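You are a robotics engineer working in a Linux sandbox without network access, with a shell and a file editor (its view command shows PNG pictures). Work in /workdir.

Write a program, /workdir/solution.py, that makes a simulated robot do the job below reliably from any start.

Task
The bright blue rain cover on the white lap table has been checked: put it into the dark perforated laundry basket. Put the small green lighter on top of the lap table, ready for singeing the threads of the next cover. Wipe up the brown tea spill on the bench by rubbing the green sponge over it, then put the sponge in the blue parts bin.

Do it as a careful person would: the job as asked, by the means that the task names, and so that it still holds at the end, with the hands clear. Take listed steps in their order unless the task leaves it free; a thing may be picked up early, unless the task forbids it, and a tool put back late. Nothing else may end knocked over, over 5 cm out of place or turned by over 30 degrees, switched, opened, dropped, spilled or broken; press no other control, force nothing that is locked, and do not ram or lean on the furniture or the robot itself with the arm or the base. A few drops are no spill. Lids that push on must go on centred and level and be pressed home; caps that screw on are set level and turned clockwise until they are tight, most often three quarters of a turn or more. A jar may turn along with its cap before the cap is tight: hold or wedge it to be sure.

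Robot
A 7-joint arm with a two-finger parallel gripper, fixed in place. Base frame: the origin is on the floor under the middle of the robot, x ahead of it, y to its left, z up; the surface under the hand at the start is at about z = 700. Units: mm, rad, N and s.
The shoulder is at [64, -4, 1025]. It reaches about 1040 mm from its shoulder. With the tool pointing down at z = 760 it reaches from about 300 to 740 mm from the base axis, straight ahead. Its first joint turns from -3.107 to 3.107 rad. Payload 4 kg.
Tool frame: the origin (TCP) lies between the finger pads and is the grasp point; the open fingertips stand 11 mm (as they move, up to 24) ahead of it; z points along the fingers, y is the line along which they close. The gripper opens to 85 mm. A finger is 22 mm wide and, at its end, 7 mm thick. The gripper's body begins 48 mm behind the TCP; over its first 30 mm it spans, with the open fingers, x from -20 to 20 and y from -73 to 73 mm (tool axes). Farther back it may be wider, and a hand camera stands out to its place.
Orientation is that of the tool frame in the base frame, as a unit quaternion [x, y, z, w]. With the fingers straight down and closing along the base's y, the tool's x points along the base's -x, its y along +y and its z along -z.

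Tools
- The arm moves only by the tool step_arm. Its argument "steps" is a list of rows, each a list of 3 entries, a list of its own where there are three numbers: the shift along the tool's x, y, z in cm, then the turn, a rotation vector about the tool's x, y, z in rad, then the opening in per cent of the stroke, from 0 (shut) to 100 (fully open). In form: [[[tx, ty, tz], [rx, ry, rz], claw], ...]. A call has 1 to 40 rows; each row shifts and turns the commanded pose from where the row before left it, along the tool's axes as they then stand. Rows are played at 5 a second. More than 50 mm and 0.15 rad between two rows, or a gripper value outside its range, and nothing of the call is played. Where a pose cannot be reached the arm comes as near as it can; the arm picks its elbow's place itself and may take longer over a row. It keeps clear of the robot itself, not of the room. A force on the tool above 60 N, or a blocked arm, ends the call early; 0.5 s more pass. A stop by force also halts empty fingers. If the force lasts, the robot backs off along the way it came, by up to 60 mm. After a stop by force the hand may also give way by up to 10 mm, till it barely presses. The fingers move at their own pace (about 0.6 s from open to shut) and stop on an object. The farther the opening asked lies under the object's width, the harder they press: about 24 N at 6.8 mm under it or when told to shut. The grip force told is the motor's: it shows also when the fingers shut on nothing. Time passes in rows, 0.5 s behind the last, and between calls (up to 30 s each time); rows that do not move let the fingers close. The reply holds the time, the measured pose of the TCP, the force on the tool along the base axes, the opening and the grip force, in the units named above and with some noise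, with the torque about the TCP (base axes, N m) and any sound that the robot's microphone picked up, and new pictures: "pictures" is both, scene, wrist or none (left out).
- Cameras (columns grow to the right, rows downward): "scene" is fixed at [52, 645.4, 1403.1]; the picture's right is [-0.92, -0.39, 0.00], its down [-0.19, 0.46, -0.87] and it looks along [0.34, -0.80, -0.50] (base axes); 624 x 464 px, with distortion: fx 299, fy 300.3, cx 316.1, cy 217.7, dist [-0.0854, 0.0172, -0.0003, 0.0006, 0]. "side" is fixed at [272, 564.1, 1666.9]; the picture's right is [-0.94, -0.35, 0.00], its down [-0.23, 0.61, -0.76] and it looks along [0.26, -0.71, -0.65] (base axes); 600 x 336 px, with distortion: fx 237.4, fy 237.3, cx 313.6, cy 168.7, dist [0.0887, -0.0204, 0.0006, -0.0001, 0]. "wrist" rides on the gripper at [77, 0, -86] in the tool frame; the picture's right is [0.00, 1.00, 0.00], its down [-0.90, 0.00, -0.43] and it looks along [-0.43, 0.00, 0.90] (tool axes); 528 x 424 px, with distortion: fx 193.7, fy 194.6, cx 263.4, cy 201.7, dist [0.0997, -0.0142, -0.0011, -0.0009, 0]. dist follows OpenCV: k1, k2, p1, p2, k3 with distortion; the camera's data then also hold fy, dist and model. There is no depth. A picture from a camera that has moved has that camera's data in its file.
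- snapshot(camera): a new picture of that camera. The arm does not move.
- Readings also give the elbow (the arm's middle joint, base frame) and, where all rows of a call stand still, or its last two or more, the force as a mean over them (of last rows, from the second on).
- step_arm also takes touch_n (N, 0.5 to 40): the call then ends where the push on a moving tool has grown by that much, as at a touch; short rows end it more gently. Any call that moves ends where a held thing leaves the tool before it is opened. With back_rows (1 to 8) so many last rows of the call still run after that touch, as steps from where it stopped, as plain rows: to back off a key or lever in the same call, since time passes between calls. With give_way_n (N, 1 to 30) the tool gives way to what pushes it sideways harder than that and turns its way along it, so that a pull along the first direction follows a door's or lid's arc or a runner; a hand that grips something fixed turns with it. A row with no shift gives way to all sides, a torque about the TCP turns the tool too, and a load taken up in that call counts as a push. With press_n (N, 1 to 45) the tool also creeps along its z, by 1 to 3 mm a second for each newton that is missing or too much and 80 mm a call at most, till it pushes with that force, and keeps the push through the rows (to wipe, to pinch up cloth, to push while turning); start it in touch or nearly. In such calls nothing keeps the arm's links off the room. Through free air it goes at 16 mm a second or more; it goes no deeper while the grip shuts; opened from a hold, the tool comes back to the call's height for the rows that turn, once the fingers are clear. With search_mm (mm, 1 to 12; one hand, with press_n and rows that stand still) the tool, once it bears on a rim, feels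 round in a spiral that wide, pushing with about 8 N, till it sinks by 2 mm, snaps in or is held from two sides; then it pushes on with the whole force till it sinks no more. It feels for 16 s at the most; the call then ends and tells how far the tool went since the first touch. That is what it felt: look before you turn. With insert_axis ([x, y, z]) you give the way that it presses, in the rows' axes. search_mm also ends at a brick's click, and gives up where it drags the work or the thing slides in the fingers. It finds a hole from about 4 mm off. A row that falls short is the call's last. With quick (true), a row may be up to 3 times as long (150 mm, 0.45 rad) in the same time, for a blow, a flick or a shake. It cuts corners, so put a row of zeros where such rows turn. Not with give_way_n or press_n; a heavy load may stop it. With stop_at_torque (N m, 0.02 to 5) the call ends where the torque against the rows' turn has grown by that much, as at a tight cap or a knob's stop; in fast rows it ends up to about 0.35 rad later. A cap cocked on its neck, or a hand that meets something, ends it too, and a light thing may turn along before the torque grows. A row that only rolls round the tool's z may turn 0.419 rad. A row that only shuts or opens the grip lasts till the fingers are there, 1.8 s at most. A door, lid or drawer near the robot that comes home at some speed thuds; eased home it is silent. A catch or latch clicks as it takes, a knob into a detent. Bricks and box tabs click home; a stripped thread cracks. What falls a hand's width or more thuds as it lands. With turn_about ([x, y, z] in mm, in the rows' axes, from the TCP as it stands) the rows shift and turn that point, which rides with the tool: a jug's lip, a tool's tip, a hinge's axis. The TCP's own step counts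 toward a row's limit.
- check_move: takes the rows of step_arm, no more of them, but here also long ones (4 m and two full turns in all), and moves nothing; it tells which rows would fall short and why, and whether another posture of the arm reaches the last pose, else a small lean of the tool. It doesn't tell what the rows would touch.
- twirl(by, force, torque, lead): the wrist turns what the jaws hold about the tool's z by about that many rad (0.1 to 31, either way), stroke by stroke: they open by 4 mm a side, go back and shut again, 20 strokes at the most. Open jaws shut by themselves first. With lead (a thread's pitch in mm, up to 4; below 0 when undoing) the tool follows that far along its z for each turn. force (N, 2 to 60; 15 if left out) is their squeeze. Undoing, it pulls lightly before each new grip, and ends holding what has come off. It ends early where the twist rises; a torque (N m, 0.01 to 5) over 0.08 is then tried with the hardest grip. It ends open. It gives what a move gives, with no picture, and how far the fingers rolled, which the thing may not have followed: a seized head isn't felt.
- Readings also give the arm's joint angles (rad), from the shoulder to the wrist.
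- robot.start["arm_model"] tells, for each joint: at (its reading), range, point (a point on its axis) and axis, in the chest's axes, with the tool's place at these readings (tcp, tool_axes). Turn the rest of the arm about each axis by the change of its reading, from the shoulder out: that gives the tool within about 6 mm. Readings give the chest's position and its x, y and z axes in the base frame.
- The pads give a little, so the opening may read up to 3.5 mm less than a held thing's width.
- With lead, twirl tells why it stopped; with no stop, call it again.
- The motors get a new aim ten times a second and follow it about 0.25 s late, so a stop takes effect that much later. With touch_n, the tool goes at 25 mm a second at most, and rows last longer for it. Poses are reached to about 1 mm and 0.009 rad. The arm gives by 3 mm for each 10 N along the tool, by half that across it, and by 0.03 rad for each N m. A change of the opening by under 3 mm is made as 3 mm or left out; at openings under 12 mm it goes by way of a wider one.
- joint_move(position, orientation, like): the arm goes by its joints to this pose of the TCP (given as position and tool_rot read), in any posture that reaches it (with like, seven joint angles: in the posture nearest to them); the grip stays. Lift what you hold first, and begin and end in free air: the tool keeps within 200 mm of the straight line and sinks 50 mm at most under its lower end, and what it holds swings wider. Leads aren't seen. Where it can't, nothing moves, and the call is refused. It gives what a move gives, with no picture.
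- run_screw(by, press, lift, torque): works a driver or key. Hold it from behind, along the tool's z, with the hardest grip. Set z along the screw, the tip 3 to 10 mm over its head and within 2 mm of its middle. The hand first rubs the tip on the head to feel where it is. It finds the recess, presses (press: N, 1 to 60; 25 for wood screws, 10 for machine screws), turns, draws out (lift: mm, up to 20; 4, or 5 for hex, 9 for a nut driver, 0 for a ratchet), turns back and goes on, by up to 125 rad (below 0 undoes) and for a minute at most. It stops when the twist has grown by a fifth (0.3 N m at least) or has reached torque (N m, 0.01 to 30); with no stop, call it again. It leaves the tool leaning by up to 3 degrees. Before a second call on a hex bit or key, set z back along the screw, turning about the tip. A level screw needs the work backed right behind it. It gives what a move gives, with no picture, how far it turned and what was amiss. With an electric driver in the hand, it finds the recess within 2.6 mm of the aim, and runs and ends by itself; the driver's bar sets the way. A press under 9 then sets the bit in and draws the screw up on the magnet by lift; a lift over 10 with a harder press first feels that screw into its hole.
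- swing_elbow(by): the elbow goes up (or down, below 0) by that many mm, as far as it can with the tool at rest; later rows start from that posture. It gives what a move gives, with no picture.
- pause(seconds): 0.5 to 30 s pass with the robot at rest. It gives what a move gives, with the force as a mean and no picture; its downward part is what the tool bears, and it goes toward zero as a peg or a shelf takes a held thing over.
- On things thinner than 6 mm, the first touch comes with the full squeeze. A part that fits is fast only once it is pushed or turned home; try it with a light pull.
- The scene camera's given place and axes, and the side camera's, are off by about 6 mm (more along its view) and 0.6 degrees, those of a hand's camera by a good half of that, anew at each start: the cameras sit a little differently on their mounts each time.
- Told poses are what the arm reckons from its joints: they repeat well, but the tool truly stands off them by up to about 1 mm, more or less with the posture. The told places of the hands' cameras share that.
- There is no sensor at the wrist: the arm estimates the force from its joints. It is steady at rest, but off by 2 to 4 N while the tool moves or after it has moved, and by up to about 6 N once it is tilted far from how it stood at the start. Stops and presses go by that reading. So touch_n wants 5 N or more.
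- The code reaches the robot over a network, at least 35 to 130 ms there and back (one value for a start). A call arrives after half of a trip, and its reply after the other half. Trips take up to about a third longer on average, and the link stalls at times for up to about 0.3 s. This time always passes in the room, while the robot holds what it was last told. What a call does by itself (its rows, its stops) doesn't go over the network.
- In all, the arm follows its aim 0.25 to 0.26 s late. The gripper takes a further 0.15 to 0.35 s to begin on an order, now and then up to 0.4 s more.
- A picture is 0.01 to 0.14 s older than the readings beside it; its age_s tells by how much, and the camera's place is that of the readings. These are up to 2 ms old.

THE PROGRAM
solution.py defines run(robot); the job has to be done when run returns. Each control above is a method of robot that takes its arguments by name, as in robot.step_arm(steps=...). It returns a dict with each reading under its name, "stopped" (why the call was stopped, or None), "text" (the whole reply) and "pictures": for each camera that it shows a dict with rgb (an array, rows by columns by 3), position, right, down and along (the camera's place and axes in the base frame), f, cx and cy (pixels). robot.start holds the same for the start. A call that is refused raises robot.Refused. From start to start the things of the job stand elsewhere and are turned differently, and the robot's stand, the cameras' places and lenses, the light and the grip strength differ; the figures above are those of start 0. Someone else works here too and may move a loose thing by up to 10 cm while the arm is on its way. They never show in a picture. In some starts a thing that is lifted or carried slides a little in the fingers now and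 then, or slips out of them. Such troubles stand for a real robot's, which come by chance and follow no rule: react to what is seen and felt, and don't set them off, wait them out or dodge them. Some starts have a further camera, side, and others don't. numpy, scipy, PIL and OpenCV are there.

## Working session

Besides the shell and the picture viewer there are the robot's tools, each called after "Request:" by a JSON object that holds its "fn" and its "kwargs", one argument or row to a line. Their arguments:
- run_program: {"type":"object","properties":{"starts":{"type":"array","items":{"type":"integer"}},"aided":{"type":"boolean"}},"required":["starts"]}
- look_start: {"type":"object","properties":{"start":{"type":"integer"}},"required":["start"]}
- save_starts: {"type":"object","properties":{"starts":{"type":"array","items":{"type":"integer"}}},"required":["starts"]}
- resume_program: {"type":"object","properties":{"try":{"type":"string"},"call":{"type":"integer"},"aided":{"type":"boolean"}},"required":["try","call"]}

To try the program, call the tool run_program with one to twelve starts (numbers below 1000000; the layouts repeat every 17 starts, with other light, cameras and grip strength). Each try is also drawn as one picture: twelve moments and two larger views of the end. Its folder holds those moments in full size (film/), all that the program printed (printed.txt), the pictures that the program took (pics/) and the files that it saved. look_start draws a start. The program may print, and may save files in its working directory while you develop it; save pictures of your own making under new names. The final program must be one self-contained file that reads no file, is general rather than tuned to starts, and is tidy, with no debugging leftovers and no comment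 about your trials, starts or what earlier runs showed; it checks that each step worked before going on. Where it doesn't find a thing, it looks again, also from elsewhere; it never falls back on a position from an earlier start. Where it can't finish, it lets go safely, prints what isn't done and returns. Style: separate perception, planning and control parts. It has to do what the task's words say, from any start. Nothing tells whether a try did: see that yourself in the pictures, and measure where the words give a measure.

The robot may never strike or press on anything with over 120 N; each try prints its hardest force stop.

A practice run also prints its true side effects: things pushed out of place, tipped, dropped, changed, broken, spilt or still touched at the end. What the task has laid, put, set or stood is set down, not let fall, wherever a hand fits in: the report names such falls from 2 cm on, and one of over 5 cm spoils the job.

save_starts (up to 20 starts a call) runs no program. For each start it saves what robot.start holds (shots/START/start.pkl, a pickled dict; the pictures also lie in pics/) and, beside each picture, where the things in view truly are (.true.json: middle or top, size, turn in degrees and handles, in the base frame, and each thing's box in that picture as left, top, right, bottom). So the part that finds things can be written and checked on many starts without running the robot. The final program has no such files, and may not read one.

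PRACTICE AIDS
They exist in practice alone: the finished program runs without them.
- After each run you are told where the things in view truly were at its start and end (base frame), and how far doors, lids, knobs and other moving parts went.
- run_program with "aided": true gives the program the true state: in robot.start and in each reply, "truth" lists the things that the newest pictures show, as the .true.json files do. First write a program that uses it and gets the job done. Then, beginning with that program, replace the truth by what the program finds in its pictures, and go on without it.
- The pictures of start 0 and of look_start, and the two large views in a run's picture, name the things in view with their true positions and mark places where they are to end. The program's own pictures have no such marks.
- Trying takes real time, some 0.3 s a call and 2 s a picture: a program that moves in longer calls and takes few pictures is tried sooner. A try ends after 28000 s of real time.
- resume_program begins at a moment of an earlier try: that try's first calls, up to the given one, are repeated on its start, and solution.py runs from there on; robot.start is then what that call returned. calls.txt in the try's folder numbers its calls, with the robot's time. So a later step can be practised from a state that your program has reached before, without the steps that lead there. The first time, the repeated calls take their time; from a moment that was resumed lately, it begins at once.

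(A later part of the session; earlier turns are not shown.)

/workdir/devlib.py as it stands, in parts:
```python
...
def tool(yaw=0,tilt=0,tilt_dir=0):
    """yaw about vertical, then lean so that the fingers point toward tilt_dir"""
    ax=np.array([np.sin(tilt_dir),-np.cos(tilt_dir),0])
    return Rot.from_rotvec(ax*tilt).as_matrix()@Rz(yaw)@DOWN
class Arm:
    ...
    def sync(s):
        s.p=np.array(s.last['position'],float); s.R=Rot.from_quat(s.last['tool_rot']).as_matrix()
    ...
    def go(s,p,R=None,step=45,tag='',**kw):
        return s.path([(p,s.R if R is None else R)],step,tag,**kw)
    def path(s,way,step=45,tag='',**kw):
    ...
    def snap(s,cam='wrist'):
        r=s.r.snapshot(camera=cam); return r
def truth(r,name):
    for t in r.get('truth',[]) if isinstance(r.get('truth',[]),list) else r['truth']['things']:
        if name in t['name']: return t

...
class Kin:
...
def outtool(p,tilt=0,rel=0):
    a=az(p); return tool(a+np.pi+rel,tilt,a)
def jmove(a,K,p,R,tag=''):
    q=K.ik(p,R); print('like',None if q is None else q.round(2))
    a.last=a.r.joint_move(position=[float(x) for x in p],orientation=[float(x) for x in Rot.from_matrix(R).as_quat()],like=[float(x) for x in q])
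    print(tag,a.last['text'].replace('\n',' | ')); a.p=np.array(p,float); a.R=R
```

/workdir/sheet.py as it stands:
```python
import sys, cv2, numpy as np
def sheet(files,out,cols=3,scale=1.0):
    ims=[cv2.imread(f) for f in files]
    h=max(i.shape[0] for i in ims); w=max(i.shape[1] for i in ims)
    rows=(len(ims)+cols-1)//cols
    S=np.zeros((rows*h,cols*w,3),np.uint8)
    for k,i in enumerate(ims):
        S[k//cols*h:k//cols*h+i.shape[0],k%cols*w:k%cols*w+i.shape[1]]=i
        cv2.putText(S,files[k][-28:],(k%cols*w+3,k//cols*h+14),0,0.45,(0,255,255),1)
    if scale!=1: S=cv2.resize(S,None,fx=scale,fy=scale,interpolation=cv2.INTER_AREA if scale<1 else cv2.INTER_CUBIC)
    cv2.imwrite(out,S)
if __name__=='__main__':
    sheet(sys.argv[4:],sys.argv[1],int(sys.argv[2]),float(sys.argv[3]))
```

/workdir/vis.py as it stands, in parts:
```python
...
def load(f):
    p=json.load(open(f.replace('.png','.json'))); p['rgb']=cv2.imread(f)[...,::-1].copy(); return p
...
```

View /workdir/v/a.png

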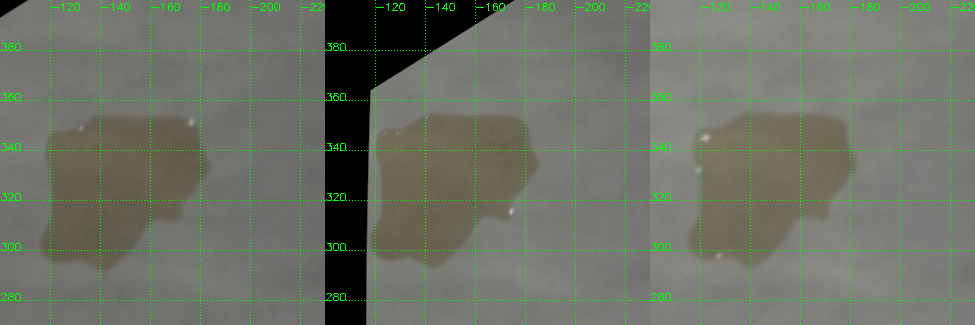

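```bash
cd /workdir; cat > solution.py <<'E'
import sys, os
sys.path.insert(0,'/workdir')
from devlib import *
def run(robot):
    a=Arm(robot); K=Kin(pickle.load(open('/workdir/shots/0/start.pkl','rb'))); a.grip=35
    R=tool(np.pi)
    def look():
        a.go([a.p[0],a.p[1],790],R); a.go([325,-230,800],R,tag='look',pictures='wrist'); print(truth(a.last,'sponge'))
    look()
    for k in range(3):
        a.go([325,-215,760],R,tag='pre')
        a.go([325,-215,715],R,tag='touch',touch_n=6,pictures='both'); print(truth(a.last,'sponge'))
        way=[([325,-90,a.p[2]],R)]
        if k>0: way+=[([325,-215,a.p[2]],R)]
        a.path(way,step=12,tag='rub',press_n=7,pictures='both'); print(truth(a.last,'sponge')); a.sync()
        look()
E
```

```text
(no output)
```

Request:
{"fn": "resume_program", "kwargs": {
  "try": "004_start0",
  "call": 38,
  "aided": true
}}

```text
start 0: the program ran to its end; ended at 121 s after 17 calls; force stops 0; side effects: sponge is still touched; picture: runs/005_start0/film.png
truly, at the start (base frame, mm): bright blue rain cover middle [844.0, 83.0, 960.0], its own corners (two of the hem, then the upper outer ends) [[759.0, 169.0, 967.0], [753.0, 32.0, 959.0], [904.0, -70.0, 971.0], [949.0, 197.0, 959.0]], the middle of its top edge [933.0, 67.0, 953.0], 90% lying open; laundry basket middle [770.0, -615.0, 874.0], turned -90.0 degrees; thread lighter middle [350.0, 143.0, 706.0], turned -124.0 degrees; lap table top top [780.0, -20.0, 950.0], turned -90.0 degrees; scouring sponge middle [330.0, -330.0, 713.0]; parts bin middle [336.0, -597.0, 762.0], turned 11.0 degrees
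truly, at the end (base frame, mm): bright blue rain cover middle [692.0, -586.0, 777.0], its own corners (two of the hem, then the upper outer ends) [[695.0, -506.0, 769.0], [617.0, -562.0, 770.0], [713.0, -564.0, 737.0], [784.0, -598.0, 751.0]], the middle of its top edge [732.0, -673.0, 783.0], 40% lying open; laundry basket middle [770.0, -615.0, 874.0], turned -90.0 degrees; thread lighter middle [749.0, 0.0, 956.0], turned 180.0 degrees; lap table top top [780.0, -20.0, 950.0], turned -90.0 degrees; scouring sponge middle [326.0, -231.0, 772.0]; parts bin middle [336.0, -597.0, 762.0], turned 11.0 degrees; water bottle middle [508.0, -408.0, 799.0], turned 110.0 degrees; bottle cap middle [508.0, -408.0, 891.0], turned 110.0 degrees
truly, parts that move: right folding leg turns from 0 (shut) to 96 (open) degrees: -0 at the start, -0 to -0 on the way, 0 at the end; left folding leg turns from 0 (shut) to 96 (open) degrees: 0 at the start, 0 to 0.2 on the way, 0.2 at the end
11.2 pos [325.0, -232.2, 797.5] err [ 0.  -2.2 -2.5] [-0.002  0.     0.006] F [0.2, -0.5, -1.1] w 30.8 4.5 q [-0.59, 0.529, 0.178, 2.155, -0.195, 0.471, 0.911] stop None
     ["joints allow a turn about the tool's z of: [5.061, -3.491]"]
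{'name': 'scouring sponge', 'centre': [326.0, -232.0, 772.0], 'corners': [[359.0, -258.0, 763.0], [359.0, -208.0, 761.0], [293.0, -207.0, 761.0], [292.0, -258.0, 763.0]], 'top_z': 787.0}
pre t 112.0 pos [324.3, -217.4, 756.6] err [-0.7 -2.4 -3.4] [-0.008 -0.004  0.006] F [1.4, -1.0, -0.8] w 30.8 4.2 q [-0.586, 0.627, 0.133, 2.211, -0.232, 0.314, 0.909] stop None
     ["joints allow a turn about the tool's z of: [5.061, -3.665]"]
touch t 114.0 pos [325.2, -217.4, 733.3] err [ 0.2 -2.4 18.3] [-0.008 -0.002  0.006] F [-0.2, -0.2, 2.5] w 31.7 5.5 q [-0.614, 0.693, 0.098, 2.217, -0.243, 0.239, 0.918] stop stopped in row 1: the force on the tool changed by as much as was asked; the commanded pose now lies on the row's line, as far along as the tool got
     ["joints allow a turn about the tool's z of: [5.061, -3.665]", "stopped in row 1: the force on the tool changed by as much as was asked; the commanded pose now lies on the row's line, as far along as the tool got"]
{'name': 'scouring sponge', 'centre': [326.0, -217.0, 713.0], 'corners': [[360.0, -242.0, 702.0], [360.0, -194.0, 702.0], [292.0, -193.0, 702.0], [291.0, -242.0, 702.0]], 'top_z': 726.0}
rub t 119.0 pos [324.7, -213.6, 728.3] err [-0.3  1.4 -5. ] [ 0.006 -0.    -0.002] F [1.2, 4.4, 6.6] w 31.9 6.1 q [-0.639, 0.707, 0.065, 2.218, -0.204, 0.227, 0.888] stop None
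     ["joints allow a turn about the tool's z of: [5.061, -3.665]"]
{'name': 'scouring sponge', 'centre': [326.0, -212.0, 712.0], 'corners': [[360.0, -236.0, 713.0], [361.0, -188.0, 702.0], [291.0, -188.0, 702.0], [293.0, -237.0, 722.0]], 'top_z': 727.0}
 t 120.2 pos [324.4, -215.0, 787.1] err [-0.3 -1.4 -2.9] [-0.002  0.    -0.   ] F [1.2, -1.0, -1.1] w 31.2 4.6 q [-0.588, 0.541, 0.131, 2.199, -0.166, 0.412, 0.852] stop None
     ["joints allow a turn about the tool's z of: [5.061, -3.665]"]
look t 121.0 pos [325.3, -231.3, 797.4] err [ 0.3 -1.3 -2.6] [ 0.  0. -0.] F [1.9, 0.2, -0.2] w 31.2 4.2 q [-0.618, 0.527, 0.138, 2.155, -0.152, 0.468, 0.873] stop None
     ["joints allow a turn about the tool's z of: [5.061, -3.491]"]
{'name': 'scouring sponge', 'centre': [326.0, -231.0, 772.0], 'corners': [[359.0, -257.0, 762.0], [359.0, -206.0, 761.0], [293.0, -206.0, 762.0], [293.0, -257.0, 763.0]], 'top_z': 787.0}
```

```bash
cd /workdir; grep -v 'joints allow' runs/005_start0/printed.txt | sed -e "s/'name.*'centre'//" | cut -c1-190 | head -40; python3 sheet.py v/a.png 5 0.62 $(ls runs/005_start0/pics/*wrist.png | tail -n 10)
```

```text
 t 91.9 pos [331.5, -331.7, 790.0] err [ 0.8 -0.6  0. ] [-0.002  0.002 -0.   ] F [0.5, 0.0, -0.5] w 30.8 4.4 q [-0.773, 0.648, 0.166, 1.911, -0.18, 0.597, 1.054] stop None
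look t 93.3 pos [325.2, -230.0, 800.5] err [0.2 0.  0.5] [ 0.002 -0.    -0.002] F [0.8, -1.1, -1.0] w 30.8 4.5 q [-0.572, 0.52, 0.197, 2.157, -0.216, 0.483, 0.937] stop None
{: [326.0, -230.0, 775.0], 'corners': [[359.0, -255.0, 765.0], [359.0, -205.0, 764.0], [292.0, -204.0, 764.0], [292.0, -255.0, 765.0]], 'top_z': 790.0}
pre t 94.3 pos [325.3, -215.5, 760.2] err [ 0.3 -0.5  0.2] [ 0.004 -0.002 -0.002] F [-0.2, -0.2, -1.7] w 30.8 4.6 q [-0.581, 0.616, 0.143, 2.208, -0.258, 0.335, 0.946] stop None
touch t 96.2 pos [325.1, -215.2, 737.4] err [ 0.1 -0.2 22.4] [ 0.004 -0.    -0.002] F [1.1, 0.4, 2.4] w 31.2 4.8 q [-0.609, 0.681, 0.106, 2.215, -0.271, 0.26, 0.956] stop stopped in row 1: t
{: [325.0, -215.0, 714.0], 'corners': [[359.0, -240.0, 703.0], [359.0, -190.0, 703.0], [292.0, -190.0, 703.0], [292.0, -240.0, 703.0]], 'top_z': 727.0}
rub t 99.0 pos [325.9, -90.5, 730.9] err [ 0.9 -0.5 -6.5] [-0.006  0.004  0.002] F [0.6, -4.4, 5.1] w 31.7 6.1 q [-0.295, 0.67, 0.045, 2.416, -0.414, 0.058, 0.742] stop None
{: [326.0, -93.0, 712.0], 'corners': [[360.0, -117.0, 703.0], [361.0, -69.0, 713.0], [292.0, -68.0, 713.0], [292.0, -117.0, 703.0]], 'top_z': 726.0}
 t 100.0 pos [325.9, -89.8, 788.9] err [ 0.   0.7 -1.1] [0.002 0.004 0.002] F [0.5, -0.1, -0.7] w 30.8 4.0 q [-0.164, 0.473, 0.22, 2.389, -0.346, 0.304, 0.689] stop None
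look t 101.5 pos [324.7, -230.1, 796.8] err [-0.3 -0.1 -3.2] [ 0.002 -0.006 -0.   ] F [1.2, 0.4, 0.2] w 30.8 3.9 q [-0.55, 0.532, 0.223, 2.155, -0.237, 0.483, 0.956] stop None
{: [325.0, -230.0, 771.0], 'corners': [[358.0, -256.0, 761.0], [358.0, -205.0, 760.0], [292.0, -205.0, 761.0], [292.0, -255.0, 762.0]], 'top_z': 786.0}
pre t 102.3 pos [325.1, -214.7, 757.5] err [ 0.1  0.3 -2.5] [-0.002 -0.008 -0.   ] F [1.4, -0.7, 0.6] w 30.8 4.0 q [-0.555, 0.627, 0.168, 2.21, -0.283, 0.332, 0.96] stop None
touch t 104.4 pos [325.1, -215.0, 732.9] err [ 0.1  0.  17.9] [-0.002 -0.006 -0.   ] F [1.0, 0.3, 3.5] w 31.7 5.4 q [-0.59, 0.695, 0.124, 2.215, -0.297, 0.251, 0.974] stop stopped in row 1: 
{: [325.0, -215.0, 713.0], 'corners': [[359.0, -239.0, 702.0], [360.0, -191.0, 702.0], [291.0, -190.0, 702.0], [291.0, -239.0, 702.0]], 'top_z': 726.0}
rub t 109.4 pos [324.7, -212.0, 728.3] err [-0.3  3.  -4.6] [ 0.012  0.002 -0.004] F [0.3, 3.0, 7.2] w 31.9 6.6 q [-0.635, 0.707, 0.075, 2.218, -0.26, 0.232, 0.948] stop None
{: [325.0, -210.0, 712.0], 'corners': [[360.0, -234.0, 713.0], [360.0, -186.0, 702.0], [291.0, -186.0, 702.0], [293.0, -235.0, 722.0]], 'top_z': 727.0}
 t 110.4 pos [324.6, -213.8, 787.1] err [-0.1 -1.8 -2.9] [-0.002  0.     0.006] F [1.5, -0.6, -0.6] w 31.2 4.5 q [-0.559, 0.539, 0.168, 2.204, -0.213, 0.41, 0.89] stop None
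look t 111.2 pos [325.0, -232.2, 797.5] err [ 0.  -2.2 -2.5] [-0.002  0.     0.006] F [0.2, -0.5, -1.1] w 30.8 4.5 q [-0.59, 0.529, 0.178, 2.155, -0.195, 0.471, 0.911] stop None
{: [326.0, -232.0, 772.0], 'corners': [[359.0, -258.0, 763.0], [359.0, -208.0, 761.0], [293.0, -207.0, 761.0], [292.0, -258.0, 763.0]], 'top_z': 787.0}
pre t 112.0 pos [324.3, -217.4, 756.6] err [-0.7 -2.4 -3.4] [-0.008 -0.004  0.006] F [1.4, -1.0, -0.8] w 30.8 4.2 q [-0.586, 0.627, 0.133, 2.211, -0.232, 0.314, 0.909] stop None
touch t 114.0 pos [325.2, -217.4, 733.3] err [ 0.2 -2.4 18.3] [-0.008 -0.002  0.006] F [-0.2, -0.2, 2.5] w 31.7 5.5 q [-0.614, 0.693, 0.098, 2.217, -0.243, 0.239, 0.918] stop stopped in row 
{: [326.0, -217.0, 713.0], 'corners': [[360.0, -242.0, 702.0], [360.0, -194.0, 702.0], [292.0, -193.0, 702.0], [291.0, -242.0, 702.0]], 'top_z': 726.0}
rub t 119.0 pos [324.7, -213.6, 728.3] err [-0.3  1.4 -5. ] [ 0.006 -0.    -0.002] F [1.2, 4.4, 6.6] w 31.9 6.1 q [-0.639, 0.707, 0.065, 2.218, -0.204, 0.227, 0.888] stop None
{: [326.0, -212.0, 712.0], 'corners': [[360.0, -236.0, 713.0], [361.0, -188.0, 702.0], [291.0, -188.0, 702.0], [293.0, -237.0, 722.0]], 'top_z': 727.0}
 t 120.2 pos [324.4, -215.0, 787.1] err [-0.3 -1.4 -2.9] [-0.002  0.    -0.   ] F [1.2, -1.0, -1.1] w 31.2 4.6 q [-0.588, 0.541, 0.131, 2.199, -0.166, 0.412, 0.852] stop None
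look t 121.0 pos [325.3, -231.3, 797.4] err [ 0.3 -1.3 -2.6] [ 0.  0. -0.] F [1.9, 0.2, -0.2] w 31.2 4.2 q [-0.618, 0.527, 0.138, 2.155, -0.152, 0.468, 0.873] stop None
{: [326.0, -231.0, 772.0], 'corners': [[359.0, -257.0, 762.0], [359.0, -206.0, 761.0], [293.0, -206.0, 762.0], [293.0, -257.0, 763.0]], 'top_z': 787.0}
```

View /workdir/v/a.png

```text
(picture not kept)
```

```bash
cd /workdir; python3 sheet.py v/a.png 3 0.9 shots/{1,6,8,11,14,16}/pics/000_side.png
```

```text
(no output)
```

View /workdir/v/a.png

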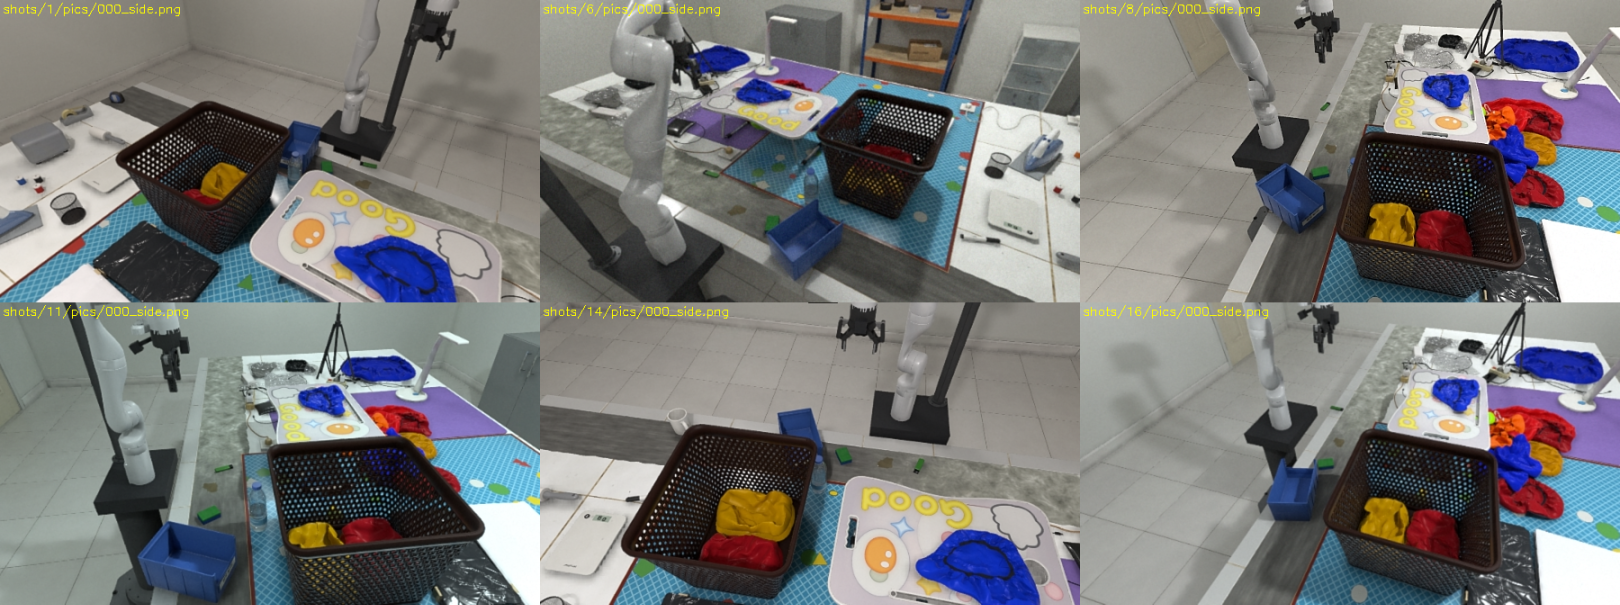

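```bash
cd /workdir; cat > solution.py <<'E'
import sys, os
sys.path.insert(0,'/workdir')
from devlib import *
def run(robot):
    a=Arm(robot); K=Kin(robot.start); out=[]
    P=lambda r,an,z: np.array([60+r*np.cos(an),r*np.sin(an),z])
    poses=[(380,0.8,1180,0.15),(380,0,1180,0.15),(380,-0.8,1180,0.15),(540,-0.7,1240,0.8),(540,-0.3,1240,0.8),(540,0.1,1240,0.8),(540,0.5,1240,0.8)]
    for i,(r,an,z,t) in enumerate(poses):
        p=P(r,an,z)
        if i==0: jmove(a,K,p,outtool(p,t))
        else: a.go(p,outtool(p,t))
        s=a.snap(); out.append(dict(pic=s['pictures']['wrist'],truth=s['truth'],reading={k:v for k,v in a.last.items() if k not in('pictures','truth')}))
    pickle.dump(dict(start=robot.start,views=out),open('survey.pkl','wb'))
E
```

```text
(no output)
```

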